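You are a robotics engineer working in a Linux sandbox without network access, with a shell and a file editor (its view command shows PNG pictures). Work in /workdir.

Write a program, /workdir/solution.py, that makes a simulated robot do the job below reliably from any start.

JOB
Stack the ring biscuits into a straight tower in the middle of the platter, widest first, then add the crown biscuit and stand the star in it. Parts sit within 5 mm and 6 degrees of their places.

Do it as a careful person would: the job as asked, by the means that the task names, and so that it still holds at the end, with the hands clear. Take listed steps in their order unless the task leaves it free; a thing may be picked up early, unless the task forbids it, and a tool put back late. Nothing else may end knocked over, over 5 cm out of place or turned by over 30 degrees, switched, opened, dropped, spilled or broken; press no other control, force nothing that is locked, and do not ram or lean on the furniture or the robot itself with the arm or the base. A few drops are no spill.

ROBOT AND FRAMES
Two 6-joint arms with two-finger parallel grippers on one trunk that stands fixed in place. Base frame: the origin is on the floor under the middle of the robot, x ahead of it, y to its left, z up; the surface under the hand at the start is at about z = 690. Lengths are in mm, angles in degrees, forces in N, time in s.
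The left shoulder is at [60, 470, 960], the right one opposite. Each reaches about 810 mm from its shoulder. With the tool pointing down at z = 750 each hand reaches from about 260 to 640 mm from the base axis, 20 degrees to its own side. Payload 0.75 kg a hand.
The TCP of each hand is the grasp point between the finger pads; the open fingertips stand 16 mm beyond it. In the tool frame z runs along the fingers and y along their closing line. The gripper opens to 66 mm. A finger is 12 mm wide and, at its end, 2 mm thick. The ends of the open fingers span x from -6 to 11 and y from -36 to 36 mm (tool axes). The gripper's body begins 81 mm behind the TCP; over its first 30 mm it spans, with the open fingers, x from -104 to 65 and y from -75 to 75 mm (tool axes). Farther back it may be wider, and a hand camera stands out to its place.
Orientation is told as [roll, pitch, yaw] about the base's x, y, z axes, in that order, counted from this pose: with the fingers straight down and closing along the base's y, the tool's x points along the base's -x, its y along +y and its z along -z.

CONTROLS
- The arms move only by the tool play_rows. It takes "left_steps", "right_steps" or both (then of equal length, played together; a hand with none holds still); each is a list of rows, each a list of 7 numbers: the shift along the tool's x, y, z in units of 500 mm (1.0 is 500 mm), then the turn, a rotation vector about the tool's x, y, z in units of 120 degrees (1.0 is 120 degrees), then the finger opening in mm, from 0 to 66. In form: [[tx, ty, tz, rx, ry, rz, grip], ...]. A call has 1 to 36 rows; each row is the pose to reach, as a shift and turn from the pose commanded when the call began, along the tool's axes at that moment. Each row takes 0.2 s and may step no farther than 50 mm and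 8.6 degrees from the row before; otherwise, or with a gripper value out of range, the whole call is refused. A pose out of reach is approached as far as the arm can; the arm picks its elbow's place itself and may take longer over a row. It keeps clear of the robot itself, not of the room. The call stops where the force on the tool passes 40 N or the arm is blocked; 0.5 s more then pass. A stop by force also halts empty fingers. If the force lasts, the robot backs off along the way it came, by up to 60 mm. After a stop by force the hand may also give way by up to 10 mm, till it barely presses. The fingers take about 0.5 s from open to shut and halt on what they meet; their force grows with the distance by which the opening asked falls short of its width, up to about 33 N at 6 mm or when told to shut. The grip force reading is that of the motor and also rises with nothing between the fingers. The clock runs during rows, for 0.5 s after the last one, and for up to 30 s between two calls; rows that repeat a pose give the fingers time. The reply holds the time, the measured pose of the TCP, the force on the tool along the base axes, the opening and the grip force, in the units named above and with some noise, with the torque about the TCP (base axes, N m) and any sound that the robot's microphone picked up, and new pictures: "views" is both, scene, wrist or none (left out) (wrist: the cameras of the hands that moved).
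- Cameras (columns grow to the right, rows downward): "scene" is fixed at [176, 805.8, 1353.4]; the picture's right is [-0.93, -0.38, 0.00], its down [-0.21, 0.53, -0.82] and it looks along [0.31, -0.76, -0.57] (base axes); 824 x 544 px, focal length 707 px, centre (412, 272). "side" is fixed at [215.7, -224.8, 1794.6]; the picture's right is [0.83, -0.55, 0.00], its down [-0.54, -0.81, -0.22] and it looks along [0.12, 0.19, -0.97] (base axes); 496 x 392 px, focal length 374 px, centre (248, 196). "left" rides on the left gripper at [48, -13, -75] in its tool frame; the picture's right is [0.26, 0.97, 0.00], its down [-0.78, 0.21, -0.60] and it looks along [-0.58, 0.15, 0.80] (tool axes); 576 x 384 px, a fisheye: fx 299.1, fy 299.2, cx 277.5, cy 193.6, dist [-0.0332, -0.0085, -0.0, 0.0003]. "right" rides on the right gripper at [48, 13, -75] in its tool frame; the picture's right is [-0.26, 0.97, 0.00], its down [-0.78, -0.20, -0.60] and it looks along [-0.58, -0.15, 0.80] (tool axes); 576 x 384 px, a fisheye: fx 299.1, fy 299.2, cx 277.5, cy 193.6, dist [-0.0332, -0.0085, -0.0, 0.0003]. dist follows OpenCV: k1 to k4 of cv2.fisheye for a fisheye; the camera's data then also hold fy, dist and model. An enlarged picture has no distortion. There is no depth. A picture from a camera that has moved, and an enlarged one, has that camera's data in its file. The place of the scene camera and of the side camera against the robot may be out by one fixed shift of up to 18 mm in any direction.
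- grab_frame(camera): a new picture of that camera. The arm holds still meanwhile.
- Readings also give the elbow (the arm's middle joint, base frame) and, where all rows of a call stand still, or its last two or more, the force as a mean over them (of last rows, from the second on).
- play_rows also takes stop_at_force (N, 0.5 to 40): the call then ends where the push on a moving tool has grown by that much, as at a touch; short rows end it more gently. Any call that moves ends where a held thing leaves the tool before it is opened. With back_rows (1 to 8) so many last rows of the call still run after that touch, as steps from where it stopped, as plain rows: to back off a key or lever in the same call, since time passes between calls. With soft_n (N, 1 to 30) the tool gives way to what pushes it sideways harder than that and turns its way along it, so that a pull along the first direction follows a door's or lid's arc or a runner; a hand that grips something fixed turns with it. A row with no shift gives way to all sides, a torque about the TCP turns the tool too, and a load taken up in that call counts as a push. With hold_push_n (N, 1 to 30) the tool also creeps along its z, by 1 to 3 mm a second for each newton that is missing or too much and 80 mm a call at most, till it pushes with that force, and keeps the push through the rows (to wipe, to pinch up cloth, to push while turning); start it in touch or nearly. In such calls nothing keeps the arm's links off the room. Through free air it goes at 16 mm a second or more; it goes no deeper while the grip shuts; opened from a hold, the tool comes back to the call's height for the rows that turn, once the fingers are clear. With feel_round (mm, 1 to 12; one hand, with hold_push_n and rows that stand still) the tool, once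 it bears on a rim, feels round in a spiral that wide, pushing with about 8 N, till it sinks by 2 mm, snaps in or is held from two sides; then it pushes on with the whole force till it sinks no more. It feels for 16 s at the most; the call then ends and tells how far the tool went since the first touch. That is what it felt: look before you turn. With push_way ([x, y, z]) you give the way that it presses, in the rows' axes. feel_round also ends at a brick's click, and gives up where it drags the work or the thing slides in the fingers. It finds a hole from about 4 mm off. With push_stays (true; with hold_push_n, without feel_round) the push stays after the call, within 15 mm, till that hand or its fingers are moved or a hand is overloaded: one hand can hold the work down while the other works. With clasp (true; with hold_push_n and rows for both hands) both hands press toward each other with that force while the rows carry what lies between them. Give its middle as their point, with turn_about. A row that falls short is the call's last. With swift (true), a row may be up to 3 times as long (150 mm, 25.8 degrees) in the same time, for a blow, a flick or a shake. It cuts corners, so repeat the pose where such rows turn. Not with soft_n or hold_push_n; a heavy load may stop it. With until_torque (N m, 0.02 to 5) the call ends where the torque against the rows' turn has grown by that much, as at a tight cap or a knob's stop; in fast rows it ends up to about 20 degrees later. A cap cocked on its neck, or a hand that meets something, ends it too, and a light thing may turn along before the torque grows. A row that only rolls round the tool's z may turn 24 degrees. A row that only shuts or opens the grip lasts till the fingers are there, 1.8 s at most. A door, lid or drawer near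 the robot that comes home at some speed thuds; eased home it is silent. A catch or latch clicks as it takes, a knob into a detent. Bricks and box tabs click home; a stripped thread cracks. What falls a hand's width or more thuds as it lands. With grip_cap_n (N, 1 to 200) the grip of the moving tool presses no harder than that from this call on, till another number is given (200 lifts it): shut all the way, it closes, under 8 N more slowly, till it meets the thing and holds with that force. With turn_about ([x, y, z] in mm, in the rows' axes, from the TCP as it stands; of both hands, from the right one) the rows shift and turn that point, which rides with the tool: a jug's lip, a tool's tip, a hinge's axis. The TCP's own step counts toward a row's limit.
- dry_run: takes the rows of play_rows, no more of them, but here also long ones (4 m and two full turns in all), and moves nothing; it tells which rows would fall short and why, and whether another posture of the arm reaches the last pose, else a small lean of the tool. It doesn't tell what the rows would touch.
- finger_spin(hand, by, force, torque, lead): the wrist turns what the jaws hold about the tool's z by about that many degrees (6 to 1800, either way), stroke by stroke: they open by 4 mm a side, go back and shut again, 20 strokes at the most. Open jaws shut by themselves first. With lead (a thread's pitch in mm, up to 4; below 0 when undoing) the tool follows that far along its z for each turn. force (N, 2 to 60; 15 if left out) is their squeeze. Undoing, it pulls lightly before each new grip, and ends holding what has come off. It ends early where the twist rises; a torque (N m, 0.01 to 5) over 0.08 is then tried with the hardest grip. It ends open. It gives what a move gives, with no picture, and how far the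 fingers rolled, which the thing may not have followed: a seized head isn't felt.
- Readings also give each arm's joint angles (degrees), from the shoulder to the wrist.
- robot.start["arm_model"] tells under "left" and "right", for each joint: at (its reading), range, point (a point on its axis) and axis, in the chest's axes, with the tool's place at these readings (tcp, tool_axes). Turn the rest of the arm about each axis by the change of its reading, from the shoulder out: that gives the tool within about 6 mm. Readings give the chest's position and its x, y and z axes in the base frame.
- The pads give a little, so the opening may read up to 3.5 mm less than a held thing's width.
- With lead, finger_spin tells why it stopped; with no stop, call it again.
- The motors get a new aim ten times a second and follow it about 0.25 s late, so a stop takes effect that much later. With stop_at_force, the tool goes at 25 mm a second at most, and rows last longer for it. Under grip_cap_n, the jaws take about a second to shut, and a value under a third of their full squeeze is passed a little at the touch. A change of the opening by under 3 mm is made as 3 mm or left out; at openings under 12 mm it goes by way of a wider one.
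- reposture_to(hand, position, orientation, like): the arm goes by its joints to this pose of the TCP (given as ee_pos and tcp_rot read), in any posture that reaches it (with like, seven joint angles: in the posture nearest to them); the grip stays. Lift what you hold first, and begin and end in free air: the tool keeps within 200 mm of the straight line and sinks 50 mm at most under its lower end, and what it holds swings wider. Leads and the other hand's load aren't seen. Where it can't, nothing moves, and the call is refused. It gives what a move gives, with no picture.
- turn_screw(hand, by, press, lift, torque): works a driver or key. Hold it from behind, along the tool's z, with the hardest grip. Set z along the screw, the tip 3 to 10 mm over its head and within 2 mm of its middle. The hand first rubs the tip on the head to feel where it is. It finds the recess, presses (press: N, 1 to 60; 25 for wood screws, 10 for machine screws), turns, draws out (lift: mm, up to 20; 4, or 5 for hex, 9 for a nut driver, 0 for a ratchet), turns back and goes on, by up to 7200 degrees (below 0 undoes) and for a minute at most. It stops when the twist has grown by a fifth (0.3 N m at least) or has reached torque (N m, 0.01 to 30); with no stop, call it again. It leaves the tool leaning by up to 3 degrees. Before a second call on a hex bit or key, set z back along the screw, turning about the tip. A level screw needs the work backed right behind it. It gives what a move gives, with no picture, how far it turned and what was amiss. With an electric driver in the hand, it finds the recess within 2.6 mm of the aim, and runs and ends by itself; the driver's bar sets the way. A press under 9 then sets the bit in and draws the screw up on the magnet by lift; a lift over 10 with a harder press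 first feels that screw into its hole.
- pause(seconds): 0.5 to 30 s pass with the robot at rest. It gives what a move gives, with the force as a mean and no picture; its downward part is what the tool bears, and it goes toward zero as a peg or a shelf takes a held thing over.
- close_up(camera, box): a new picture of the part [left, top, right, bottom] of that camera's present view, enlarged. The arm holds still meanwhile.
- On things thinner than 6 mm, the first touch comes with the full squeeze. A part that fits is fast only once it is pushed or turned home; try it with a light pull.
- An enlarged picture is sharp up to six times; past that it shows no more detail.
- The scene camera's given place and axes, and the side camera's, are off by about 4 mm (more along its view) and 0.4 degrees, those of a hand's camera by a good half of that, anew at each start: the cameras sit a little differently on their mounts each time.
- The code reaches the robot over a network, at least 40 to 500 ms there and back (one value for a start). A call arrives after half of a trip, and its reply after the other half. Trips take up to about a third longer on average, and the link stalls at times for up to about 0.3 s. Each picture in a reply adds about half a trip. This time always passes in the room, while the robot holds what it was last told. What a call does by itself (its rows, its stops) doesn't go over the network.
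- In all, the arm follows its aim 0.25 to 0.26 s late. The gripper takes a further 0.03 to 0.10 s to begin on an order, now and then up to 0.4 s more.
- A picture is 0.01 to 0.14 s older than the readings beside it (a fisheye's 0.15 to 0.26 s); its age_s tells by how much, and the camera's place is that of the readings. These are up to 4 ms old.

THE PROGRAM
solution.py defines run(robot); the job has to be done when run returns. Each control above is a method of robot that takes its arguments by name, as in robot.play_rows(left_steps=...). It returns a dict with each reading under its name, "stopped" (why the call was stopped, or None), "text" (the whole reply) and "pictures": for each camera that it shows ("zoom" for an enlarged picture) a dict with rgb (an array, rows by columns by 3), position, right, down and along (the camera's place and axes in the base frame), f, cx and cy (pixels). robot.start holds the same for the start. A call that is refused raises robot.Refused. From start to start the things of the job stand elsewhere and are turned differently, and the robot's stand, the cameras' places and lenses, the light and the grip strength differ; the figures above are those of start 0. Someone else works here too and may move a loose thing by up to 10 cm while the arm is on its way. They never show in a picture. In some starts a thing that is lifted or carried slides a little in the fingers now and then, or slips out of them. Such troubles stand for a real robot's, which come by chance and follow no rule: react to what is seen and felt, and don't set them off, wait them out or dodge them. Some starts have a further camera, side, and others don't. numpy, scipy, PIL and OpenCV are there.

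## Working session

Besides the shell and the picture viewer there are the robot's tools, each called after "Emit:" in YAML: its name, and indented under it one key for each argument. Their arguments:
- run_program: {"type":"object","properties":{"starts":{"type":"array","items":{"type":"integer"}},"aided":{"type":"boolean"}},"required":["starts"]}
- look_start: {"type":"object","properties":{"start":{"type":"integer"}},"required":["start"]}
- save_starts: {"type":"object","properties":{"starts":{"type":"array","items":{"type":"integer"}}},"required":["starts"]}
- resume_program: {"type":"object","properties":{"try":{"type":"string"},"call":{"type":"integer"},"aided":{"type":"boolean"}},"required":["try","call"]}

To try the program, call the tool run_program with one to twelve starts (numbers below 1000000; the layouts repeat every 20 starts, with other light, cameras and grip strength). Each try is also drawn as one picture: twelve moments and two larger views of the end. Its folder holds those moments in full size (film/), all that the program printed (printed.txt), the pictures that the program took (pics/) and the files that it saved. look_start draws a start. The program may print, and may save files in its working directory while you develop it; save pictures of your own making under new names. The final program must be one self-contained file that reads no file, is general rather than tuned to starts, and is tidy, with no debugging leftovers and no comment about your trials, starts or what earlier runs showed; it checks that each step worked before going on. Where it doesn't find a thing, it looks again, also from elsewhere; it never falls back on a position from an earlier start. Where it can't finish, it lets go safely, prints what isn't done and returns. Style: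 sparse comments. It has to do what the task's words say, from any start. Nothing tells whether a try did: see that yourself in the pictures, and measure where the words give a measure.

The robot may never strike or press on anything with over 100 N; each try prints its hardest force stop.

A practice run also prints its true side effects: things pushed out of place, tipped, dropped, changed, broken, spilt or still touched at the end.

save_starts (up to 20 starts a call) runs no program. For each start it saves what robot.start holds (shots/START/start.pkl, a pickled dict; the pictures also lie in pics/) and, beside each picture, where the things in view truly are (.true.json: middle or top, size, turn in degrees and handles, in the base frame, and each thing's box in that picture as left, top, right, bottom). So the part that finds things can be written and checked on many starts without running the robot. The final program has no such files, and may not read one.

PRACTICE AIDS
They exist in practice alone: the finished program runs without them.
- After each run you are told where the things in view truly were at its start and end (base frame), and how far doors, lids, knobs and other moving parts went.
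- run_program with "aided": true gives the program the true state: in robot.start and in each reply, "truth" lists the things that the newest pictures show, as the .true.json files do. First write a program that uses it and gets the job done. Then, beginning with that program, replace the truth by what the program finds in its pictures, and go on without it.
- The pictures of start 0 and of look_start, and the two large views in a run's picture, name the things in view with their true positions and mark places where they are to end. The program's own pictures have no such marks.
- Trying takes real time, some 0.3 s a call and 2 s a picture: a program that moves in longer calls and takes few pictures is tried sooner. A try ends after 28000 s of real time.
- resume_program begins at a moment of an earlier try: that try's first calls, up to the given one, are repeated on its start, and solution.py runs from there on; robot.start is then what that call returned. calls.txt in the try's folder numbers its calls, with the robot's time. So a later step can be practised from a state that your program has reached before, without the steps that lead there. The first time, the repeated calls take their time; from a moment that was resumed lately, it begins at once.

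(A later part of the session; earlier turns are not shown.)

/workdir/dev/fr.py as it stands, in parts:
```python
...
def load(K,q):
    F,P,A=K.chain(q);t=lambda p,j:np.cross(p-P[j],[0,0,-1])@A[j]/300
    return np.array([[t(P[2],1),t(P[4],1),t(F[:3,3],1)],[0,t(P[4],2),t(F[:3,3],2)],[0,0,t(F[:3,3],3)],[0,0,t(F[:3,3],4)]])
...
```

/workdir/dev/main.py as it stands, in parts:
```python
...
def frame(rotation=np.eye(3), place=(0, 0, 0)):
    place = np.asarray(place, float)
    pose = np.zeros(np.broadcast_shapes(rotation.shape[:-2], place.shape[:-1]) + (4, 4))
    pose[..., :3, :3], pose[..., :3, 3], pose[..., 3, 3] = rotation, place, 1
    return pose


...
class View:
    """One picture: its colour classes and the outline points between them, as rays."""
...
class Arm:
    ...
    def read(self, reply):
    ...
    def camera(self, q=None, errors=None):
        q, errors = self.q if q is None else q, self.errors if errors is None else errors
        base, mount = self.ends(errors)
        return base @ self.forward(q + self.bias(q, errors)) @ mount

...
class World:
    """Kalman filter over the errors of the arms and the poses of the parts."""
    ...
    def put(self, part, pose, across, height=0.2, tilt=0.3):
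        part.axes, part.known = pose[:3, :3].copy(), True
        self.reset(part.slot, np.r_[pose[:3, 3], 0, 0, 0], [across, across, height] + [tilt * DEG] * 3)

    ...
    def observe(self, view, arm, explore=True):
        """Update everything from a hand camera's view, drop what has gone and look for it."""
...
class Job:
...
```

```bash
cd /workdir; sed -n 420,890p dev/main.py
```

```text
        """A straight move of the true tool that slows towards its end."""
        start = self.tool()
        step = difference(start, pose)
        count = int(1.6 * max(norm(step[:3]) / pace, norm(step[3:]) / (0.25 * pace * DEG))) + 2
        share = np.sin(np.arange(1, count + 1) / count * np.pi / 2)[:, None] ** 1.5
        self.follow(self.solve(frame(turn(share * step[3:]) @ start[:3, :3], start[:3, 3] + share * step[:3])), 0.6)

    def miss(self, pose):
        step = difference(self.tool(), pose)
        return max(norm(step[:3]), 50 * norm(step[3:]))

    def settle(self, pose, within=0.6, tries=6):
        for _ in range(tries):
            if self.miss(pose) < within:
                break
            self.follow(self.solve(pose)[None], 0.8)
        return self.miss(pose)

        self.grip = opening
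        self.send([self.command] * 3, grip_cap_n=SQUEEZE)


class World:
    """Kalman filter over the errors of the arms and the poses of the parts."""

    def __init__(self, arms, parts):
        self.arms, self.parts = arms, parts
        size = len(Arm.SPREAD)
        self.x = np.zeros(size * len(arms) + 6 * len(parts))
        self.cover = np.diag(np.r_[np.tile(Arm.SPREAD, len(arms)), np.ones(6 * len(parts))] ** 2)
        for n, arm in enumerate(arms):
            arm.slot = np.arange(n * size, (n + 1) * size)
            arm.errors = self.x[n * size:(n + 1) * size]
        for n, part in enumerate(parts):
            part.slot, part.axes = size * len(arms) + 6 * n + np.arange(6), np.eye(3)

    def pose(self, part):
        return nudge(self.x[part.slot]) @ frame(part.axes)

    def reset(self, slot, value, spread):
        self.x[slot] = value
        self.cover[slot] = self.cover[:, slot] = 0
        self.cover[slot, slot] = np.square(spread)

    def put(self, part, pose, across, height=0.2, tilt=0.3):
        part.axes, part.known = pose[:3, :3].copy(), True
        self.reset(part.slot, np.r_[pose[:3, 3], 0, 0, 0], [across, across, height] + [tilt * DEG] * 3)

    def loosen(self, part, across):
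        self.cover[part.slot[:2], part.slot[:2]] += across ** 2

    def pin(self, slot):
        """Take the present values as exact; this fixes the free origin of the frame."""
        gain = self.cover[:, slot] @ inv(self.cover[np.ix_(slot, slot)] * 1.0001)
        self.cover -= gain @ self.cover[slot]

    def match(self, view, camera, parts, usable, margin):
        """Give each outline point to the part whose surface its ray passes most closely."""
        rays = view.ray @ camera[:3, :3].T
        owner, gap = np.full(len(rays), -1), np.full(len(rays), 1e3)
        depth, normal = np.full(len(rays), 100.0), np.zeros_like(rays)
        for n, part in enumerate(parts):
            pose = self.pose(part)
            offset = pose[:3, 3] - camera[:3, 3]
            ahead = rays @ offset
            near = np.flatnonzero(usable & (view.kind == part.kind) & (ahead > -part.size)
                                  & (offset @ offset - ahead ** 2 < (part.size + margin) ** 2))
            if len(near):
                g, d, u = part.graze(-offset @ pose[:3, :3], rays[near] @ pose[:3, :3])
                better = g < gap[near]
                near = near[better]
                owner[near], gap[near], depth[near], normal[near] = n, g[better], d[better], u[better] @ pose[:3, :3].T
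        agrees = (normal * (view.outward @ camera[:3, :3].T)).sum(1) > 0.4
        return owner, gap, depth, normal, agrees

    def fit(self, view, arm, parts, usable=True):
        """Iterated, robust filter update from one view."""
        prior, cover, size = self.x.copy(), self.cover, len(self.x)
        margin, doubt = 50.0, None
        for stage in range(14):
            camera = arm.camera()
            if stage % 4 == 0:
                shifted = arm.camera(errors=arm.errors + 1e-5 * np.eye(len(arm.errors)))
                motion = difference(camera, shifted).T / 1e-5
            owner, gap, depth, normal, agrees = self.match(view, camera, parts, usable, margin)
            lever = depth[:, None] * (view.ray @ camera[:3, :3].T)
            information, pull, widest = np.zeros((size, size)), np.zeros(size), 0
            for n, part in enumerate(parts):
                own = (owner == n) & agrees
                if not own.any():
                    continue
                u, slot = normal[own], np.r_[arm.slot, part.slot]
                reach = lever[own] + camera[:3, 3] - self.x[part.slot[:3]]
                slope = np.c_[np.c_[u, np.cross(lever[own], u)] @ motion, -u, -np.cross(reach, u)]
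                doubt = ((slope @ cover[np.ix_(slot, slot)]) * slope).sum(1)
                doubt = np.minimum(2 * doubt, 30 ** 2) * 0.45 ** stage
                pixel = view.pixel[own] * depth[own]
                scale = 0.9 ** 2 + pixel ** 2 + doubt
                weight = np.minimum(pixel, 1) / 6 / (0.35 ** 2 + (0.5 * pixel) ** 2 + doubt / 20)
                weight /= (1 + gap[own] ** 2 / scale) ** 2
                information[np.ix_(slot, slot)] += slope.T @ (slope * weight[:, None])
                pull[slot] -= slope.T @ (weight * gap[own])
                widest = max(widest, scale.max())
            margin = 4 + 3 * np.sqrt(widest)
            after = np.linalg.solve(np.eye(size) + cover @ information, cover)
            step = prior + after @ (pull + information @ (self.x - prior)) - self.x
            self.x += step
            if widest < 9 and stage > 4 and np.abs(step).max() < 0.03:
                break
        self.cover = (after + after.T) / 2

    def support(self, view, arm, part, others=(), usable=True):
        """Outline length that agrees with a part, its share of what lies near it, and the part's share gone round."""
        camera = arm.camera()
        owner, gap, depth, _, agrees = self.match(view, camera, [part, *others], usable, 7)
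        pixel = view.pixel * depth
        near = (owner == 0) & (gap < 6)
        good = near & agrees & (np.abs(gap) < 1.0 + pixel)
        local = apply(inv(self.pose(part)) @ camera, view.ray[good] * depth[good, None])
        sectors = np.unique(np.floor(np.arctan2(local[:, 1], local[:, 0]) / (20 * DEG)))
        return 2 * pixel[good].sum(), pixel[good].sum() / (pixel[near].sum() + 1e-6), len(sectors) / 18

    def denied(self, view, arm, part):
        """Whether the picture shows bare ground where the part is taken to be."""
        camera, pose = arm.camera(), self.pose(part)
        if norm(pose[:3, 3] - camera[:3, 3]) > 420:
            return False
        there, bare = (view.pale, view.blue) if part.kind == PALE else (view.dough, view.blue | view.pale)
        probes = apply(pose, part.probes)
        hits, misses = view.sample(there, camera, probes).sum(), view.sample(bare, camera, probes).sum()
        return misses >= 6 and misses > 0.3 * hits

    def search(self, view, arm, missing):
        """Look for missing biscuits among the outline points that nothing known explains."""
        camera = arm.camera()
        known = [p for p in self.parts if p.known]
        free = self.match(view, camera, known, True, 4)[1] > 2.5
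        if (free & (view.kind == DOUGH)).sum() < 25:
            return []
        plan = Plan(view, camera, BOARD + 7)
        dough, bare = plan.layer(view.dough), plan.layer(view.blue | view.pale)
        for part in known:
            if part.kind == DOUGH and not part.hand and not part.stacked:
                dough[part.distance(apply(inv(self.pose(part)), plan.points)).reshape(dough.shape) < 3] = 0
        guesses = []
        for part in missing:
            score = plan.band(dough - bare, part.hole + 1, part.radius - 1)
            score += 0.5 * plan.band(bare - dough, part.radius + 3, part.radius + 9)
            score += 0.5 * (plan.band(bare - dough, part.hole - 9, part.hole - 3) if part.hole else score / 2)
            guesses += [(value, place, part) for value, place in plan.peaks(score, 3, 0.45)]
        found = []
        for flat in (True, False):
            for _, place, part in sorted(guesses, key=lambda guess: -guess[0]):
                if part.known or any(norm(self.x[p.slot[:2]] - place) < 15 for p in found):
                    continue
                x, cover = self.x.copy(), self.cover.copy()
                spread = (4, 0.2, 0.3) if flat else (8, 6, 15)
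                self.put(part, frame(place=[*place, BOARD + part.half]), *spread)
                self.fit(view, arm, [part], free)
                _, share, around = self.support(view, arm, part, usable=free)
                pose = self.pose(part)
                lowest = apply(pose, part.hull)[:, 2].min()
                part.known = (share > 0.75 and around > 0.6 and BOARD - 17 < lowest < BOARD + 17
                              and not self.denied(view, arm, part))
                self.x[:], self.cover = x, cover
                if part.known:
                    self.put(part, pose if not flat else frame(place=[*pose[:2, 3], BOARD + part.half]), *spread)
                    free &= self.match(view, camera, [part], True, 4)[1] > 2.5
                    found.append(part)
        return found

    def observe(self, view, arm, explore=True):
        """Update everything from a hand camera's view, drop what has gone and look for it."""
        self.reset(arm.slot[Arm.JITTER], 0, Arm.SPREAD[Arm.JITTER])
        self.cover[arm.slot[:6], arm.slot[:6]] += (0.01 * DEG) ** 2
        x, cover = self.x.copy(), self.cover.copy()
        self.fit(view, arm, [p for p in self.parts if p.known])
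        if not explore:
            return
        gone = [p for p in self.parts if p.known and not p.hand and self.denied(view, arm, p)]
        for part in gone:
            part.known = part.stacked = False
        missing = [p for p in self.parts if not p.known and p.kind == DOUGH]
        found = self.search(view, arm, missing) if missing else []
        if gone or found:
            fresh = [(p.slot, self.x[p.slot], np.sqrt(self.cover[p.slot, p.slot])) for p in found]
            self.x[:], self.cover = x, cover
            for entry in fresh:
                self.reset(*entry)
            self.fit(view, arm, [p for p in self.parts if p.known])


class Job:
    def __init__(self, robot):
        self.robot = robot
        self.arms = [Arm(robot, 'left'), Arm(robot, 'right')]
        self.platter = Part('platter', PALE, 0, 84.7, 12, 2.5, 2.5)
        self.biscuits = [Part(f'ring {n + 1}', DOUGH, 52.05 - 4 * n, 66.95 - 4 * n, 13, 4.2, 4.2) for n in range(11)]
        self.biscuits.append(Part('crown', DOUGH, 0, 22.5, 18, 10, 3))
        self.world = World(self.arms, [self.platter, *self.biscuits])
        self.board = np.zeros(Plan.GRID.shape[:2], np.float32)
        self.far_edge = self.middle = None
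        self.star_place = None
        self.parked = set()

    # Keeping clear

    def floor(self, points, margin, skip=()):
        """Height of whatever stands under the points, or within a margin of them."""
        x, y = points[..., 0], points[..., 1]
        height = np.where(x < STAND_EDGE, STAND_TOP, BOARD)
        if self.far_edge is not None:
            leaflet = np.minimum(BOARD + 2 * (x + margin - self.far_edge - 16), 960)
            height = np.where(np.abs(y - self.middle) < 260 + margin, np.maximum(height, leaflet), height)
        tops = [(self.world.pose(p), p) for p in self.world.parts if p.known and not p.hand and p not in skip]
        discs = [(*pose[:2, 3], p.radius, apply(pose, p.hull)[:, 2].max()) for pose, p in tops]
        if self.star_place is not None:
            discs.append((*self.star_place, 22, BOARD + 68))
        for cx, cy, radius, top in discs:
            height = np.where(np.hypot(x - cx, y - cy) < radius + margin, np.maximum(height, top), height)
        return height

    def cost(self, arm, poses, opening, part=None):
        """Cost of standing at these tool poses; infinite where the arm cannot or would touch something."""
        q = arm.solve(poses)
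        cost = arm.strain(q)
        fine = np.isfinite(cost)
        poses, q = poses[fine], q[fine]
        body = apply(poses, BODY)
        room = (body[..., 2] - self.floor(body, 18)).min(-1)
        edge = np.minimum(body[..., 0], apply(arm.forward(q), BODY)[..., 0])
        edge = np.where(body[..., 2] < STAND_TOP + 70, edge, 1e3).min(-1) - STAND_EDGE
        tips = apply(poses, fingers(FINGER, opening))
        free = np.minimum(tips[..., 2] - BOARD + 2, tips[..., 0] - STAND_EDGE).min(-1)
        tips = np.concatenate([tips, tips + [0, 0, 12], tips + [0, 0, 30]], -2)
        for other in self.world.parts:
            if other.known and other is not part and not other.hand:
                pose = self.world.pose(other)
                if len(tips) and norm(poses[:, :3, 3] - pose[:3, 3], axis=1).min() < other.size + 90:
                    free = np.minimum(free, other.distance(apply(inv(pose), tips)).min(-1))
        tight = np.maximum(1 - room / 35, 0) * 2 + np.maximum(1 - edge / 20, 0) * 2 + np.maximum(1 - free / 4, 0) * 3
        cost[fine] += np.where((room > 12) & (edge > 4) & (free > 1.2), tight, np.inf)
        return cost

    def travel(self, arm, pose):
        """Move through the joints to a pose, rising wherever something is in the way."""
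        other = self.arms[arm is self.arms[0]]
        self.parked.discard(arm)
        goal = arm.solve(pose)
        path = arm.tool(np.linspace(arm.q, goal, 50))
        shape = np.vstack([BODY, fingers(FINGER, max(arm.grip, arm.opening))])
        if arm.load:
            shape = np.vstack([shape, apply(arm.load.grip, arm.load.hull)])
        points = apply(path, shape)
        lift = np.maximum(self.floor(points, 16) + 18 - points[..., 2], 0).max(1)
        run = np.r_[0, np.cumsum(norm(np.diff(points[..., :2], axis=0), axis=-1).max(1))]
        lift = (lift - 1.5 * np.maximum(np.abs(run[:, None] - run) - 8, 0)).max(1)
        route = np.vstack([arm.q, arm.solve(raised(path, lift)), goal])
        steps = difference(arm.tool(route[:-1]), arm.tool(route[1:]))
        pace = 20 if arm.load else 30
        rows = np.maximum(norm(steps[:, :3], axis=1) / pace, norm(steps[:, 3:], axis=1) / (0.2 * pace * DEG))
        rows = np.r_[0, np.cumsum(rows + 1e-6)]
        count = int(rows[-1]) + 4
        speed = np.minimum(np.minimum(np.arange(1, count + 1), np.arange(count, 0, -1) * 0.6) / 2, 1)
        at = np.cumsum(speed) / speed.sum() * rows[-1]
        arm.follow(np.stack([np.interp(at, rows, joint) for joint in route.T], -1))
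        if arm.miss(pose) > 15:
            raise Trouble(f'the {arm.name} arm fell short')

    def park(self, arm):
        if arm not in self.parked:
            self.travel(arm, frame(tool_axes(0, 0), [350, arm.side * 450, 980]))
            self.parked.add(arm)

    def use(self, arm):
        self.park(self.arms[arm is self.arms[0]])

    # Looking

    def look(self, arm, explore=True):
        reply = self.robot.grab_frame(camera=arm.name)
        if arm.name + '_ee_pos' in reply:
            arm.read(reply)
        view = View(reply['pictures'][arm.name])
        part = arm.load
        if part:
            self.world.put(part, arm.tool() @ part.grip, 1.5, 1.5, 2.5)
        self.world.observe(view, arm, explore)
        if part:
            part.grip = inv(arm.tool()) @ self.world.pose(part)
        return view

    def aim(self, arm, point, distance, lean=0, aside=0):
        """Bring the hand camera to look at a point, from about the wished distance and direction."""
        bearing = np.arctan2(*(point - arm.shoulder)[1::-1])
        yaws, leans, spans = np.meshgrid(np.arange(-90, 91, 15), np.arange(-20, 41, 10), [1, 1.25, 1.6])
        yaws, leans, spans = yaws.ravel(), leans.ravel(), spans.ravel()
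        sight = arm.eye[:3, 3] + distance * spans[:, None] * np.array([-0.36, 0.13 * arm.side, 0.92])
        poses = frame(tool_axes(bearing + yaws * DEG, leans * DEG), point) @ frame(place=-sight)
        cost = self.cost(arm, raised(poses, -15), OPEN) + arm.strain(arm.solve(poses))
        cost += ((yaws - aside) / 25) ** 2 + ((leans - lean) / 12) ** 2 + 6 * (spans - 1)
        if not np.isfinite(cost.min()):
            return False
        self.use(arm)
        arm.grip = OPEN
        self.travel(arm, poses[cost.argmin()])
        return True

    def calibrate_fingers(self, arm):
        """Find where the hand camera sits against the fingertips that it sees."""
        shots = []
        for opening in (OPEN, 30):
            arm.set_grip(opening)
            view = View(self.robot.close_up(camera=arm.name, box=[160, 60, 400, 280])['pictures']['zoom'])
            mask = cv2.morphologyEx(view.dark.astype(np.uint8), cv2.MORPH_OPEN, np.ones((5, 5)))
            edge = cv2.distanceTransform(1 - mask, cv2.DIST_L2, 5) - cv2.distanceTransform(mask, cv2.DIST_L2, 5)
            line = np.vstack([np.linspace(a, b, 10) for a, b in zip(FINGER_OUTLINE, FINGER_OUTLINE[1:])])
            shots.append((view, cv2.GaussianBlur(edge, (0, 0), 1), fingers(line, arm.opening)))
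        arm.grip = OPEN

        def misfit(shift):
            gaps = []
            for view, edge, line in shots:
                spots = view.project(frame(place=shift) @ arm.mount, line)
                gaps.append(map_coordinates(edge, spots.T[::-1], order=1, mode='nearest'))
            return np.concatenate(gaps)

        fits = [least_squares(misfit, [x, 0, 0], loss='soft_l1', diff_step=None) for x in (-3, 4, -10)]
        best = min(fits, key=lambda fit: fit.cost)
        if np.median(np.abs(best.fun)) > 1.5:
            return False
        arm.eye = frame(place=best.x) @ arm.mount
        return True

    def find_platter(self, view, camera, least):
        plan = Plan(view, camera, BOARD + 10)
        return plan.peaks(plan.platter_score(view), 1, least)

    def chart(self, view, arm):
        """Note the extent of the board and the place of the star."""
        camera = arm.camera()
        self.board = np.maximum(self.board, Plan(view, camera, BOARD).layer(view.blue))
        solid = cv2.morphologyEx((self.board > 0.5).astype(np.uint8), cv2.MORPH_OPEN, np.ones((9, 9)))
        cells = Plan.GRID[solid > 0]
        if len(cells):
            self.far_edge, self.middle = cells[:, 0].max(), (cells[:, 1].min() + cells[:, 1].max()) / 2
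        plan = Plan(view, camera, BOARD + 50)
        for _, place in plan.peaks(plan.band(plan.layer(view.red), 0, 12), 1, 0.3):
            if place[0] < self.far_edge:
                self.star_place = place

    def survey(self):
        sightings = [found for picture in self.robot.start['pictures'].values()
                     for found in self.find_platter(View(picture), camera_pose(picture), 0.1)]
        point = np.r_[max(sightings, key=lambda s: s[0])[1] if sightings else (480, 0), BOARD]
        for arm in self.arms:
            arm.anchor()
        for arm in self.arms:
            for distance, lean, aside in ((330, 0, 0), (270, 20, 40), (250, 10, -40)):
                if not self.aim(arm, point, distance, lean, aside):
                    continue
                if not self.platter.known:
                    view = View(self.robot.grab_frame(camera=arm.name)['pictures'][arm.name])
                    for _, place in self.find_platter(view, arm.camera(), 0.25):
                        self.world.put(self.platter, frame(place=[*place, BOARD + 6]), 30, 0.05, 0.05)
                view = self.look(arm, explore=distance < 260)
                if self.platter.known:
                    point = self.world.pose(self.platter)[:3, 3]
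            self.chart(view, arm)
            calibrated = False
            for ahead, aside in ((-130, 150), (-60, 330), (70, 330)):
                if self.aim(arm, point + [ahead, aside * arm.side, 0], 300):
                    self.chart(self.look(arm), arm)
                    calibrated = calibrated or self.calibrate_fingers(arm)
        self.world.pin(np.r_[self.platter.slot[:2], self.arms[0].slot[0]])

    # Planning

    def stands(self, arm, part, pose, opening=None):
        """For each grasp of a part at a pose: the least cost and the spin that gives it."""
        grasps = part.grasps()
        spins = np.arange(-180, 180, 10) * DEG
        cost = np.array([self.cost(arm, pose @ spin(spins) @ tool, wide, part)
                         + 0.3 * arm.strain(arm.solve(raised(pose @ spin(spins) @ tool, 40)))
                         for tool, wide, _ in grasps])
        return cost.min(1) + [g[2] / 2 for g in grasps], spins[cost.argmin(1)]

    def plan(self, part, start, goal, arms=None):
        """The cheapest way to take a part from one pose to another with one grasp."""
        best = (np.inf,)
        for arm in arms or self.arms:
            if max(norm(p[:2, 3] - arm.shoulder[:2]) for p in (start, goal)) > REACH + 190:
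                continue
            (take, take_spin), (leave, leave_spin) = self.stands(arm, part, start), self.stands(arm, part, goal)
            n = np.argmin(take + leave)
            if take[n] + leave[n] < best[0]:
                tool, opening, _ = part.grasps()[n]
                best = take[n] + leave[n], arm, tool, opening, take_spin[n], goal @ spin(leave_spin[n])
        return best

    def seat(self, part):
        below = self.biscuits[:self.biscuits.index(part)]
        height = BOARD + 12 + sum(2 * p.half for p in below) + part.half
        return frame(place=[*self.world.pose(self.platter)[:2, 3], height])

    # Handling

    def pick(self, arm, part, tool, opening, angle):
        def grasp():
            return self.world.pose(part) @ spin(angle) @ tool

        planned = grasp()
        self.use(arm)
        arm.grip = OPEN
        self.travel(arm, raised(planned, 60))
        for height in (16, 13):
            self.world.loosen(part, 2)
            view = self.look(arm)
            if not part.known or norm(grasp()[:3, 3] - planned[:3, 3]) > 12:
                raise Trouble(f'{part.name} has moved')
            arm.grip = opening
            arm.glide(raised(grasp(), height), 12)
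        arm.settle(raised(grasp(), 13))
        arm.glide(grasp(), 4)
        if arm.miss(grasp()) > 4 or arm.settle(grasp()) > 2:
            raise Trouble(f'the fingers did not get round {part.name}')
        arm.set_grip(0)
        if arm.opening < 5:
            raise Trouble(f'missed {part.name}')
        arm.load, part.hand, part.stacked = part, arm, False
        part.grip = inv(arm.tool()) @ self.world.pose(part) @ spin(angle)
        arm.glide(raised(arm.tool(), 35))
        self.look(arm)

    def place(self, arm, part, goal):
        def over(height):
            return raised(goal, height) @ inv(part.grip)

        self.travel(arm, over(30))
        self.look(arm)
        arm.glide(over(7))
        self.look(arm)
        arm.glide(over(4))
        arm.settle(over(3.5))
        trim = arm.trim.copy()
        arm.glide(over(0), 2)
        arm.trim = trim
        pose = arm.tool() @ part.grip
        arm.set_grip(min(OPEN, arm.opening + 11))
        arm.load = part.hand = None
        self.world.put(part, frame(goal[:3, :3], [*pose[:2, 3], goal[2, 3]]), 2, 0.3, 0.4)
        arm.glide(raised(arm.tool(), 35), 6)

    def run(self):
        self.survey()
        for part in self.biscuits:
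            way = self.plan(part, self.world.pose(part), self.seat(part))
            _, arm, tool, opening, angle, goal = way
            self.pick(arm, part, tool, opening, angle)
            self.place(arm, part, goal)
            part.stacked = True
            self.aim(arm, (goal[:3, 3] + self.world.pose(self.platter)[:3, 3]) / 2, 240, 10)
            self.look(arm)


def run(robot):
    Job(robot).run()
```

```bash
cd /workdir; cat dev/t1.py; sed -n 1,40p dev/cal1.py; cat shots/0/pics/*left*.true.json | head -50; ls shots/0/pics
```

```text
from main import *
import pickle,time
np.set_printoptions(precision=2,suppress=True,linewidth=200)
L=pickle.load(open('../runs/004_start0/log.pkl','rb'))
class R: start=L['start']
J=Job(R);W=J.world
for a in J.arms:
    E=[]
    for e in L['log']:
        if e['h']==a.name:
            q=np.array(e['r'][a.name+'_joint angles'])[a.JOINTS]*DEG*a.sign;a.read(e['r']);E.append(difference(a.forward(q),a.reading))
    print(a.links,a.crank/DEG,np.mean(E,0)*[1,1,1,57,57,57],np.std(E,0)*[1,1,1,57,57,57],np.abs(a.backward(a.forward(a.q))-a.q).max())
print([ (k,J.find_platter(View(p),camera_pose(p),.1)) for k,p in R.start['pictures'].items()])
W.put(J.platter,frame(place=[509,-10,708]),1,.05,.05)
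for a in J.arms:
    n=0
    for e in L['log']:
        if e['h']==a.name and e['tag']=='A':
            a.read(e['r']);t=time.time();v=View(e['r']['pictures'][a.name]);c0=a.camera();W.observe(v,a,n>2);n+=1
            if n<10:print(a.name,'%.2f'%(time.time()-t),difference(c0,a.camera())*[1,1,1,57,57,57],sum(p.known for p in W.parts))
for p in W.parts:print(p.name,p.known,W.x[p.slot]*[1,1,1,57,57,57])
from vis0 import *
import json,glob,sys
from scipy.optimize import least_squares
from scipy.sparse import lil_matrix
np.set_printoptions(precision=2,suppress=True,linewidth=200)
def truth(i):
    T={}
    for f in glob.glob(f'../shots/{i}/pics/*.true.json'):
        for t in json.load(open(f))['things']:T[(t['name'],tuple(t['centre']))]=t
    return list(T.values())
def ringcore(Rm,w=8,r=5.5,H=6.5): return np.array([[Rm+a*(w-r),b*(H-r),r] for a in(-1,1) for b in(-1,1)])
def plat(R=85,r=3): return np.array([[R-r,6-r,r],[R-r,r-6,r]])
def evalall(v,T,objs,gate=40):
    N=len(v.d)+len(v.dw);D=np.vstack([v.d,v.dw])@T[:3,:3].T;white=np.arange(N)>=len(v.d)
    G=np.full(N,1e3);U=np.zeros((N,3));Tt=np.ones(N)*100;K=np.full(N,-1);PP=np.zeros((N,3))
    for k,(c,core,isw) in enumerate(objs):
        o=T[:3,3]-c;t=-D@o;m=np.where((white==isw)&(t>0)&(o@o-t*t<(core[:,0].max()+gate)**2))[0]
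        if not len(m):continue
        g,P,u,t=gap(o,D[m],core);b=g<G[m];j=m[b];G[j]=g[b];U[j]=u[b];Tt[j]=t[b];K[j]=k;PP[j]=P[b]
    return G/Tt*v.f[0],U,Tt,K,D,PP
def fitcam(v,T,objs,sc=(20,12,8,5,3,2,1.5,1,1,1)):
    T=T.copy()
    for s in sc:
      for _ in range(2):
        e,U,t,K,D,_=evalall(v,T,objs);w=1/(1+(e/s)**2)**2*(K>=0)
        J=np.c_[U,np.cross(D*t[:,None],U)]*(v.f[0]/t)[:,None]
        x=-np.linalg.solve(J.T@(J*w[:,None])+np.diag([.01]*3+[100]*3)*s*s,J.T@(w*e))
        T[:3,3]+=x[:3];T[:3,:3]=rv(x[3:])@T[:3,:3]
    e,U,t,K,D,P=evalall(v,T,objs)
    return T,e,K,t,P,np.linalg.inv(J.T@(J*w[:,None])+1e-6*np.eye(6))
def objects(i,dR=0,**kw):
    O=[]
    for t in sorted(truth(i),key=lambda t:-t['size'][0]):
        if t['name']=='ring biscuit' and t['foot_top_z'][0]==702:O.append((np.array([*t['centre'][:2],708.5]),ringcore(t['size'][0]/2-10+dR,**kw),False))
    for t in truth(i):
        if 'platter' in t['name']:O.append((np.array([*t['centre'][:2],708.]),plat(),True))
    return O
if __name__=='__main__':
  out=[]
  for run,i in(('004_start0',0),('004_start12',12)):
{"time_s": 0.0, "things": [{"name": "ring biscuit", "centre": [559.0, 180.0, 708.0], "size": [136.0, 132.0, 13.0], "yaw": -90.0, "tilt": 0, "foot_top_z": [702.0, 715.0], "box": [201, 164, 282, 234]}, {"name": "ring biscuit", "centre": [414.0, -210.0, 708.0], "size": [128.0, 124.0, 13.0], "yaw": -50.0, "tilt": 0, "foot_top_z": [702.0, 715.0], "box": [8, 33, 82, 129]}, {"name": "ring biscuit", "centre": [574.0, -200.0, 708.0], "size": [120.0, 117.0, 13.0], "yaw": -10.0, "tilt": 0, "foot_top_z": [702.0, 715.0]}, {"name": "ring biscuit", "centre": [424.0, 325.0, 708.0], "size": [112.0, 109.0, 13.0], "yaw": 30.0, "tilt": 0, "foot_top_z": [702.0, 715.0], "box": [316, 113, 387, 183]}, {"name": "ring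 biscuit", "centre": [569.0, -345.0, 708.0], "size": [104.0, 101.0, 13.0], "yaw": 70.0, "tilt": 0, "foot_top_z": [702.0, 715.0], "box": [-7, 125, 17, 145]}, {"name": "ring biscuit", "centre": [599.0, 357.0, 708.0], "size": [96.0, 93.0, 13.0], "yaw": 105.0, "tilt": 0, "foot_top_z": [702.0, 715.0], "box": [305, 216, 357, 258]}, {"name": "ring biscuit", "centre": [409.0, 185.0, 708.0], "size": [88.0, 85.0, 13.0], "yaw": 150.0, "tilt": 0, "foot_top_z": [702.0, 715.0], "box": [235, 88, 298, 147]}, {"name": "ring biscuit", "centre": [354.0, -45.0, 708.0], "size": [80.0, 76.0, 13.0], "yaw": -170.0, "tilt": 0, "foot_top_z": [702.0, 715.0], "box": [92, 21, 153, 86]}, {"name": "ring biscuit", "centre": [359.0, 70.0, 708.0], "size": [72.0, 68.0, 13.0], "yaw": -130.0, "tilt": 0, "foot_top_z": [702.0, 715.0], "box": [167, 40, 222, 95]}, {"name": "ring biscuit", "centre": [349.0, -320.0, 708.0], "size": [64.0, 60.0, 13.0], "yaw": -90.0, "tilt": 0, "foot_top_z": [702.0, 715.0], "box": [-12, 21, 28, 76]}, {"name": "ring biscuit", "centre": [324.0, 260.0, 708.0], "size": [56.0, 53.0, 13.0], "yaw": -50.0, "tilt": 0, "foot_top_z": [702.0, 715.0], "box": [314, 57, 356, 98]}, {"name": "crown biscuit", "centre": [324.0, -135.0, 711.0], "size": [47.0, 47.0, 18.0], "yaw": -90.0, "tilt": 0, "foot_top_z": [702.0, 720.0], "box": [59, 12, 96, 53]}, {"name": "sugar star", "centre": [429.0, -380.0, 737.0], "size": [36.0, 16.0, 63.0], "yaw": -90.0, "tilt": 0, "foot_top_z": [706.0, 769.0], "box": [-30, 87, -13, 104]}, {"name": "long blue board", "centre": [459.0, -10.0, 712.0], "size": [840.0, 380.0, 44.0], "yaw": -90.0, "tilt": 0, "foot_top_z": [690.0, 734.0], "box": [-42, -65, 437, 251]}, {"name": "cake platter", "centre": [509.0, -10.0, 708.0], "size": [170.0, 170.0, 12.0], "yaw": -90.0, "tilt": 0,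 "foot_top_z": [702.0, 714.0], "box": [91, 96, 186, 198]}, {"name": "tower leaflet", "centre": [769.0, -37.0, 823.0], "size": [420.0, 193.0, 265.0], "yaw": -90.0, "tilt": 0, "foot_top_z": [690.0, 955.0], "box": [25, 207, 235, 400]}]}000_left.json
000_left.png
000_left.true.json
000_right.json
000_right.png
000_right.true.json
000_scene.json
000_scene.png
000_scene.true.json
000_side.json
000_side.png
000_side.true.json
```

View /workdir/start0/pics/000_scene.png

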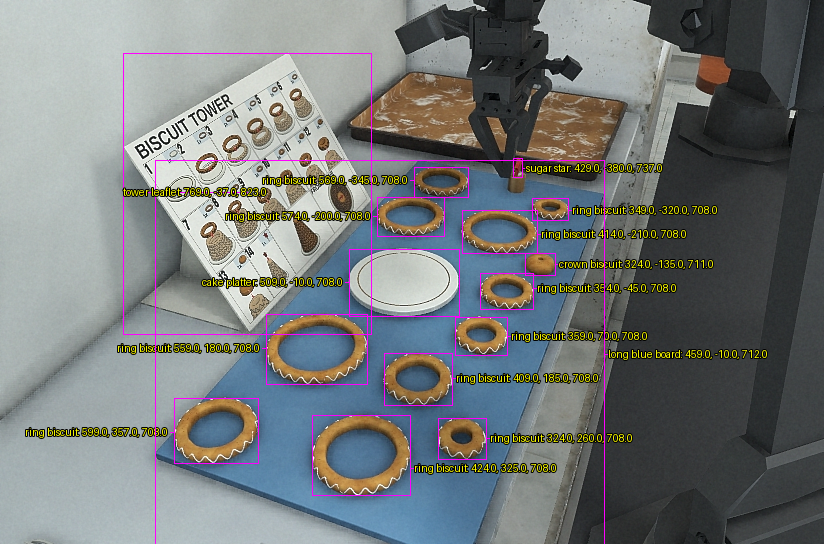

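```bash
cd /workdir/dev; cat > t2.py <<'EOF'
from main import *
import pickle,time
np.set_printoptions(precision=2,suppress=True,linewidth=200)
L=pickle.load(open('../runs/004_start0/log.pkl','rb'))
class R: start=L['start']
J=Job(R);W=J.world
W.put(J.platter,frame(place=[509,-10,708]),1,.05,.05)
sup=World.support
def s2(self,view,arm,part,others=(),usable=True):
    r=sup(self,view,arm,part,others,usable);print('   try',part.name,self.x[part.slot]*[1,1,1,57,57,57],np.array(r),'cam',arm.camera()[:3,3]);return r
World.support=s2
for a in J.arms:
    n=0
    for e in L['log']:
        if e['h']==a.name and e['tag']=='A':
            a.read(e['r']);t=time.time();v=View(e['r']['pictures'][a.name]);c0=a.camera();W.observe(v,a,n>2);n+=1
            print(a.name,n,'%.2f'%(time.time()-t),[p.name for p in W.parts if not p.known])
for p in W.parts:print(p.name,p.known,W.x[p.slot]*[1,1,1,57,57,57])
EOF
python t2.py | head -120
```

```text
left 1 0.04 ['ring 1', 'ring 2', 'ring 3', 'ring 4', 'ring 5', 'ring 6', 'ring 7', 'ring 8', 'ring 9', 'ring 10', 'ring 11', 'crown']
left 2 0.03 ['ring 1', 'ring 2', 'ring 3', 'ring 4', 'ring 5', 'ring 6', 'ring 7', 'ring 8', 'ring 9', 'ring 10', 'ring 11', 'crown']
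left 3 0.03 ['ring 1', 'ring 2', 'ring 3', 'ring 4', 'ring 5', 'ring 6', 'ring 7', 'ring 8', 'ring 9', 'ring 10', 'ring 11', 'crown']
   try ring 8 [409.35 183.66 708.51  -0.02   0.09  -0.  ] [134.11   0.59   0.72] cam [378.34  55.52 830.63]
   try ring 7 [407.53 183.09 708.46  -0.05  -0.02  -0.  ] [206.61   0.89   1.  ] cam [378.93  55.85 831.58]
   try ring 1 [556.6  179.48 708.44   0.07   0.07  -0.  ] [208.07   0.77   0.78] cam [378.54  55.72 831.2 ]
   try crown [418. 212. 711.   0.   0.   0.] [0. 0. 0.] cam [378.63  56.06 830.96]
   try crown [432. 204. 711.   0.   0.   0.] [0. 0. 0.] cam [378.63  56.06 830.96]
   try crown [402. 214. 711.   0.   0.   0.] [0. 0. 0.] cam [378.63  56.06 830.96]
   try ring 11 [443.84 302.03 708.5    0.01  -0.01  -0.  ] [18.18  0.39  0.28] cam [378.68  56.11 830.97]
   try ring 11 [572.  140.  708.5   0.    0.    0. ] [0. 0. 0.] cam [378.63  56.06 830.96]
   try ring 10 [528.  206.  708.5   0.    0.    0. ] [0. 0. 0.] cam [378.63  56.06 830.96]
   try ring 5 [542.  188.  708.5   0.    0.    0. ] [0. 0. 0.] cam [378.63  56.06 830.96]
   try ring 11 [530.  212.  708.5   0.    0.    0. ] [0. 0. 0.] cam [378.63  56.06 830.96]
   try ring 6 [536.  188.  708.5   0.    0.    0. ] [0. 0. 0.] cam [378.63  56.06 830.96]
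   try ring 10 [570.  144.  708.5   0.    0.    0. ] [0. 0. 0.] cam [378.63  56.06 830.96]
   try ring 9 [566.  146.  708.5   0.    0.    0. ] [0. 0. 0.] cam [378.63  56.06 830.96]
   try ring 9 [530.  202.  708.5   0.    0.    0. ] [0. 0. 0.] cam [378.63  56.06 830.96]
   try ring 8 [564.  150.  708.5   0.    0.    0. ] [0. 0. 0.] cam [378.63  56.06 830.96]
   try ring 8 [530.  194.  708.5   0.    0.    0. ] [0. 0. 0.] cam [378.63  56.06 830.96]
   try ring 6 [566.  160.  708.5   0.    0.    0. ] [0. 0. 0.] cam [378.63  56.06 830.96]
   try ring 4 [490.77 258.66 708.5   -0.01  -0.01   0.  ] [20.53  0.49  0.11] cam [378.49  55.9  831.02]
   try ring 3 [468.23 236.21 708.49  -0.01  -0.02   0.  ] [19.99  0.56  0.11] cam [378.24  55.56 831.06]
   try crown [418. 212. 711.   0.   0.   0.] [0. 0. 0.] cam [378.63  56.06 830.96]
   try crown [432. 204. 711.   0.   0.   0.] [0. 0. 0.] cam [378.63  56.06 830.96]
   try crown [402. 214. 711.   0.   0.   0.] [0. 0. 0.] cam [378.63  56.06 830.96]
   try ring 11 [443.28 303.11 709.33  12.15 -13.05   0.75] [43.22  0.91  0.44] cam [378.66  56.1  830.95]
   try ring 11 [572.  140.  708.5   0.    0.    0. ] [0. 0. 0.] cam [378.63  56.06 830.96]
   try ring 10 [528.  206.  708.5   0.    0.    0. ] [0. 0. 0.] cam [378.63  56.06 830.96]
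   try ring 5 [542.  188.  708.5   0.    0.    0. ] [0. 0. 0.] cam [378.63  56.06 830.96]
   try ring 11 [530.  212.  708.5   0.    0.    0. ] [0. 0. 0.] cam [378.63  56.06 830.96]
   try ring 6 [536.  188.  708.5   0.    0.    0. ] [0. 0. 0.] cam [378.63  56.06 830.96]
   try ring 10 [570.  144.  708.5   0.    0.    0. ] [0. 0. 0.] cam [378.63  56.06 830.96]
   try ring 9 [566.  146.  708.5   0.    0.    0. ] [0. 0. 0.] cam [378.63  56.06 830.96]
   try ring 9 [530.  202.  708.5   0.    0.    0. ] [0. 0. 0.] cam [378.63  56.06 830.96]
   try ring 8 [564.  150.  708.5   0.    0.    0. ] [0. 0. 0.] cam [378.63  56.06 830.96]
   try ring 8 [530.  194.  708.5   0.    0.    0. ] [0. 0. 0.] cam [378.63  56.06 830.96]
   try ring 6 [566.  160.  708.5   0.    0.    0. ] [0. 0. 0.] cam [378.63  56.06 830.96]
   try ring 4 [493.41 261.33 712.2   24.27 -12.54   0.69] [33.68  0.32  0.33] cam [378.41  55.77 830.9 ]
   try ring 3 [472.5  237.18 715.86   5.22 -25.41  -0.55] [37.09  0.47  0.22] cam [378.25  55.62 830.85]
left 4 0.75 ['ring 2', 'ring 3', 'ring 4', 'ring 5', 'ring 6', 'ring 8', 'ring 9', 'ring 10', 'ring 11', 'crown']
   try ring 6 [596.1  357.91 708.5    0.06  -0.05  -0.  ] [348.02   0.92   1.  ] cam [404.49 336.77 963.51]
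   try ring 4 [421.51 324.15 708.51  -0.01  -0.01   0.  ] [345.95   1.     0.78] cam [404.69 336.84 963.24]
   try ring 11 [321.92 258.23 708.5   -0.01  -0.     0.  ] [116.     0.97   0.72] cam [404.58 336.74 963.55]
   try crown [ 324.19 -137.02  710.98    0.01   -0.01   -0.  ] [53.05  1.    0.56] cam [404.77 336.82 963.59]
   try crown [ 324.   -128.37  711.02   -0.      0.      0.  ] [38.2   0.73  0.39] cam [405.96 337.4  963.46]
   try crown [704. -56. 711.   0.   0.   0.] [0. 0. 0.] cam [404.55 336.77 963.48]
   try ring 2 [554.  184.  708.5   0.    0.    0. ] [0. 0. 0.] cam [404.55 336.77 963.48]
   try ring 9 [360.  284.  708.5   0.    0.    0. ] [0. 0. 0.] cam [404.55 336.77 963.48]
   try ring 8 [412.  188.  708.5   0.    0.    0. ] [0. 0. 0.] cam [404.55 336.77 963.48]
   try ring 8 [412.  308.  708.5   0.    0.    0. ] [0. 0. 0.] cam [404.55 336.77 963.48]
   try ring 10 [600.  376.  708.5   0.    0.    0. ] [0. 0. 0.] cam [404.55 336.77 963.48]
   try ring 9 [406.  306.  708.5   0.    0.    0. ] [0. 0. 0.] cam [404.55 336.77 963.48]
   try ring 10 [440.  304.  708.5   0.    0.    0. ] [0. 0. 0.] cam [404.55 336.77 963.48]
   try ring 5 [ 569.11 -193.98  708.52   -0.09    0.01    0.  ] [129.19   0.47   0.67] cam [403.41 336.41 963.67]
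   try ring 3 [ 574.23 -198.78  708.47    0.11    0.07   -0.  ] [321.85   1.     1.  ] cam [404.48 336.96 963.19]
   try crown [ 323.87 -138.61  708.47    4.8    -0.83   -0.12] [53.29  1.    0.56] cam [404.68 336.82 963.5 ]
   try crown [ 325.95 -127.86  713.86    6.25   -0.5     0.05] [52.1   1.    0.56] cam [404.96 336.95 963.48]
   try crown [704. -56. 711.   0.   0.   0.] [0. 0. 0.] cam [404.55 336.77 963.48]
   try ring 2 [554.  184.  708.5   0.    0.    0. ] [0. 0. 0.] cam [404.55 336.77 963.48]
   try ring 9 [360.  284.  708.5   0.    0.    0. ] [0. 0. 0.] cam [404.55 336.77 963.48]
   try ring 8 [412.  188.  708.5   0.    0.    0. ] [0. 0. 0.] cam [404.55 336.77 963.48]
   try ring 8 [412.  308.  708.5   0.    0.    0. ] [0. 0. 0.] cam [404.55 336.77 963.48]
   try ring 10 [600.  376.  708.5   0.    0.    0. ] [0. 0. 0.] cam [404.55 336.77 963.48]
   try ring 9 [406.  306.  708.5   0.    0.    0. ] [0. 0. 0.] cam [404.55 336.77 963.48]
   try ring 10 [440.  304.  708.5   0.    0.    0. ] [0. 0. 0.] cam [404.55 336.77 963.48]
left 5 0.63 ['ring 2', 'ring 5', 'ring 8', 'ring 9', 'ring 10', 'crown']
   try ring 10 [358.5   64.97 708.51  -0.01   0.04   0.  ] [78.24  0.59  0.61] cam [511.68 320.39 897.35]
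   try ring 9 [357.97  68.1  708.47   0.01   0.04   0.  ] [139.67   1.     0.94] cam [511.34 320.2  897.39]
   try crown [350.  44. 711.   0.   0.   0.] [0. 0. 0.] cam [511.59 320.29 897.37]
   try crown [741.07 100.17 711.02   0.01   0.01   0.  ] [36.42  0.53  0.39] cam [511.3  320.16 897.36]
   try crown [367.94 -19.78 711.     0.    -0.    -0.  ] [0. 0. 0.] cam [511.58 320.28 897.37]
   try ring 2 [556.  184.  708.5   0.    0.    0. ] [0. 0. 0.] cam [511.59 320.29 897.37]
   try ring 10 [357.01 -40.05 708.48  -0.01   0.01  -0.  ] [25.94  0.91  0.33] cam [511.45 320.22 897.36]
   try ring 10 [670.03 -48.02 708.5   -0.    -0.    -0.  ] [0. 0. 0.] cam [511.59 320.29 897.37]
   try ring 8 [412.  182.  708.5   0.    0.    0. ] [0. 0. 0.] cam [511.59 320.29 897.37]
   try ring 5 [596.  358.  708.5   0.    0.    0. ] [0. 0. 0.] cam [511.59 320.29 897.37]
   try ring 8 [706.94  83.11 708.49   0.     0.02   0.  ] [29.42  0.43  0.22] cam [511.92 320.15 897.35]
   try crown [350.  44. 711.   0.   0.   0.] [0. 0. 0.] cam [511.59 320.29 897.37]
   try crown [737.93 103.86 710.11   5.97  14.88  -0.31] [43.29  0.64  0.44] cam [511.65 320.22 897.36]
   try crown [370.77 -16.47 706.25   9.27  -6.65   0.04] [23.28  0.81  0.33] cam [511.56 320.28 897.37]
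   try ring 2 [556.  184.  708.5   0.    0.    0. ] [0. 0. 0.] cam [511.59 320.29 897.37]
   try ring 10 [355.49 -42.74 706.36  -0.29   0.51   0.16] [20.17  0.69  0.22] cam [511.59 320.29 897.37]
   try ring 10 [672.86 -49.63 712.26  -4.55  -8.07  -0.02] [3.13 0.5  0.06] cam [511.57 320.29 897.38]
   try ring 8 [412.  182.  708.5   0.    0.    0. ] [0. 0. 0.] cam [511.59 320.29 897.37]
   try ring 5 [596.  358.  708.5   0.    0.    0. ] [0. 0. 0.] cam [511.59 320.29 897.37]
   try ring 8 [709.81  81.44 708.76  10.31   9.07  -0.41] [41.85  0.61  0.33] cam [511.6  320.27 897.37]
left 6 0.55 ['ring 2', 'ring 5', 'ring 8', 'ring 10', 'crown']
   try crown [ 325.86 -135.9   710.95    0.02    0.01   -0.  ] [33.9   1.    0.39] cam [366.77 130.19 871.99]
   try ring 10 [360.   70.  708.5   0.    0.    0. ] [0. 0. 0.] cam [366.91 130.91 871.87]
   try ring 10 [ 445.12 -198.9   708.51   -0.01   -0.01   -0.  ] [19.55  0.28  0.22] cam [366.93 130.99 871.86]
   try ring 8 [412.  182.  708.5   0.    0.    0. ] [0. 0. 0.] cam [366.91 130.91 871.87]
   try crown [ 442.98 -166.86  711.      0.      0.      0.  ] [4.73 0.1  0.06] cam [366.93 130.9  871.87]
   try ring 8 [ 438.17 -203.47  708.52   -0.03   -0.02   -0.  ] [35.06  0.4   0.28] cam [366.92 131.06 871.86]
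   try ring 8 [360.   66.  708.5   0.    0.    0. ] [0. 0. 0.] cam [366.91 130.91 871.87]
   try ring 2 [552.  182.  708.5   0.    0.    0. ] [0. 0. 0.] cam [366.91 130.91 871.87]
   try ring 10 [ 490.   -192.48  708.5    -0.      0.      0.  ] [15.1   0.33  0.11] cam [366.91 130.92 871.87]
   try crown [ 325.3  -142.    707.14    3.07    3.      0.15] [34.76  1.    0.39] cam [366.9  130.83 871.88]
   try ring 10 [360.   70.  708.5   0.    0.    0. ] [0. 0. 0.] cam [366.91 130.91 871.87]
   try ring 10 [ 443.9  -198.46  708.48  -22.16   -7.16   -0.73] [88.47  1.    0.56] cam [366.92 130.91 871.87]
   try ring 8 [412.  182.  708.5   0.    0.    0. ] [0. 0. 0.] cam [366.91 130.91 871.87]
   try crown [ 444.86 -174.72  723.14  -17.47   -1.04   -0.22] [34.87  0.45  0.33] cam [366.91 131.01 871.85]
   try ring 8 [ 437.15 -202.95  707.76  -12.25   -2.98   -0.75] [89.46  1.    0.44] cam [366.92 130.94 871.87]
   try ring 8 [360.   66.  708.5   0.    0.    0. ] [0. 0. 0.] cam [366.91 130.91 871.87]
   try ring 2 [552.  182.  708.5   0.    0.    0. ] [0. 0. 0.] cam [366.91 130.91 871.87]
   try ring 10 [ 489.15 -193.62  710.04   -7.01    2.32   -2.19] [19.85  0.4   0.22] cam [366.91 130.91 871.87]
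left 7 0.49 ['ring 2', 'ring 5', 'ring 8', 'ring 10', 'crown']
   try ring 10 [361.28 -49.1  708.52  -0.04   0.03   0.  ] [68.49  0.5   0.39] cam [342.44 137.14 884.66]
   try ring 8 [354.02 -44.88 708.48  -0.02  -0.03   0.  ] [135.55   0.97   0.56] cam [342.35 136.72 884.79]
   try crown [ 413.97 -155.    711.      0.      0.     -0.  ] [2.54 0.06 0.06] cam [342.39 136.74 884.73]
   try crown [361.27 -70.11 710.99   0.    -0.     0.  ] [8.96 0.11 0.17] cam [342.28 136.69 884.75]
   try crown [ 434.11 -157.6   711.      0.      0.      0.  ] [4.8  0.08 0.06] cam [342.31 136.88 884.73]
   try ring 10 [ 446.6  -200.86  708.5    -0.01   -0.01   -0.  ] [14.01  0.22  0.22] cam [342.35 136.86 884.72]
   try ring 8 [412.  184.  708.5   0.    0.    0. ] [0. 0. 0.] cam [342.35 136.79 884.73]
   try ring 5 [420.  320.  708.5   0.    0.    0. ] [0. 0. 0.] cam [342.35 136.79 884.73]
   try ring 5 [ 422.79 -198.17  708.48   -0.04   -0.03   -0.  ] [61.61  0.8   0.33] cam [342.33 136.51 884.78]
   try ring 8 [ 434.24 -192.16  708.48   -0.03   -0.      0.  ] [29.68  0.38  0.28] cam [342.33 136.5  884.78]
   try ring 2 [552.  178.  708.5   0.    0.    0. ] [0. 0. 0.] cam [342.35 136.79 884.73]
   try ring 5 [341.18 -43.7  708.5    0.04  -0.01  -0.  ] [62.72  0.48  0.28] cam [342.31 136.81 884.75]
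   try ring 10 [ 422.29 -176.76  708.48   -0.01   -0.01    0.  ] [33.81  0.51  0.28] cam [342.34 136.53 884.77]
```

```bash
cd /workdir; ls runs/004_start0 runs/004_start0/pics | head -30; head -20 runs/004_start0/calls.txt | cut -c1-200; python - <<'EOF'
import pickle
L=pickle.load(open('runs/004_start0/log.pkl','rb'))
print(L['log'][0]['r'].keys()); print(L['log'][0]['r']['pictures']['left'].keys())
print(L['start'].keys())
EOF
df -h /workdir | tail -1; du -sh runs
```

```text
runs/004_start0:
calls.txt
film
film.png
log.pkl
pics
printed.txt
solution.py

runs/004_start0/pics:
000_left.json
000_left.png
000_right.json
000_right.png
000_scene.json
000_scene.png
000_side.json
000_side.png
005_left.json
005_left.png
007_left.json
007_left.png
010_left.json
010_left.png
013_left.json
013_left.png
016_left.json
016_left.png
018_left.json
018_left.png
1 1.9 s reposture_to
2 3.9 s reposture_to
3 9.1 s play_rows
4 11.8 s play_rows
5 13.9 s play_rows
6 16.5 s play_rows
7 19.9 s play_rows
8 22.3 s play_rows
9 24.4 s play_rows
10 26.8 s play_rows
11 30.9 s play_rows
12 33.3 s play_rows
13 35.4 s play_rows
14 37.6 s play_rows
15 41.4 s play_rows
16 44.1 s play_rows
17 46.1 s play_rows
18 48.8 s play_rows
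19 53.6 s play_rows
20 55.8 s play_rows
dict_keys(['stopped', 'text', 'time', 'left_ee_pos', 'left_tcp_rot', 'left_wrist_force', 'left_ft_torque', 'left_opening', 'left_gripper_force', 'left_joint angles', 'left_elbow', 'right_ee_pos', 'right_tcp_rot', 'right_wrist_force', 'right_ft_torque', 'right_opening', 'right_gripper_force', 'right_joint angles', 'right_elbow', 'chest position', 'chest axes', 'truth', 'pictures'])
/dev/vda        252G  1.9G   80G   3% /
260M	runsTraceback (most recent call last):
  File "<stdin>", line 3, in <module>
KeyError: 'left'
```

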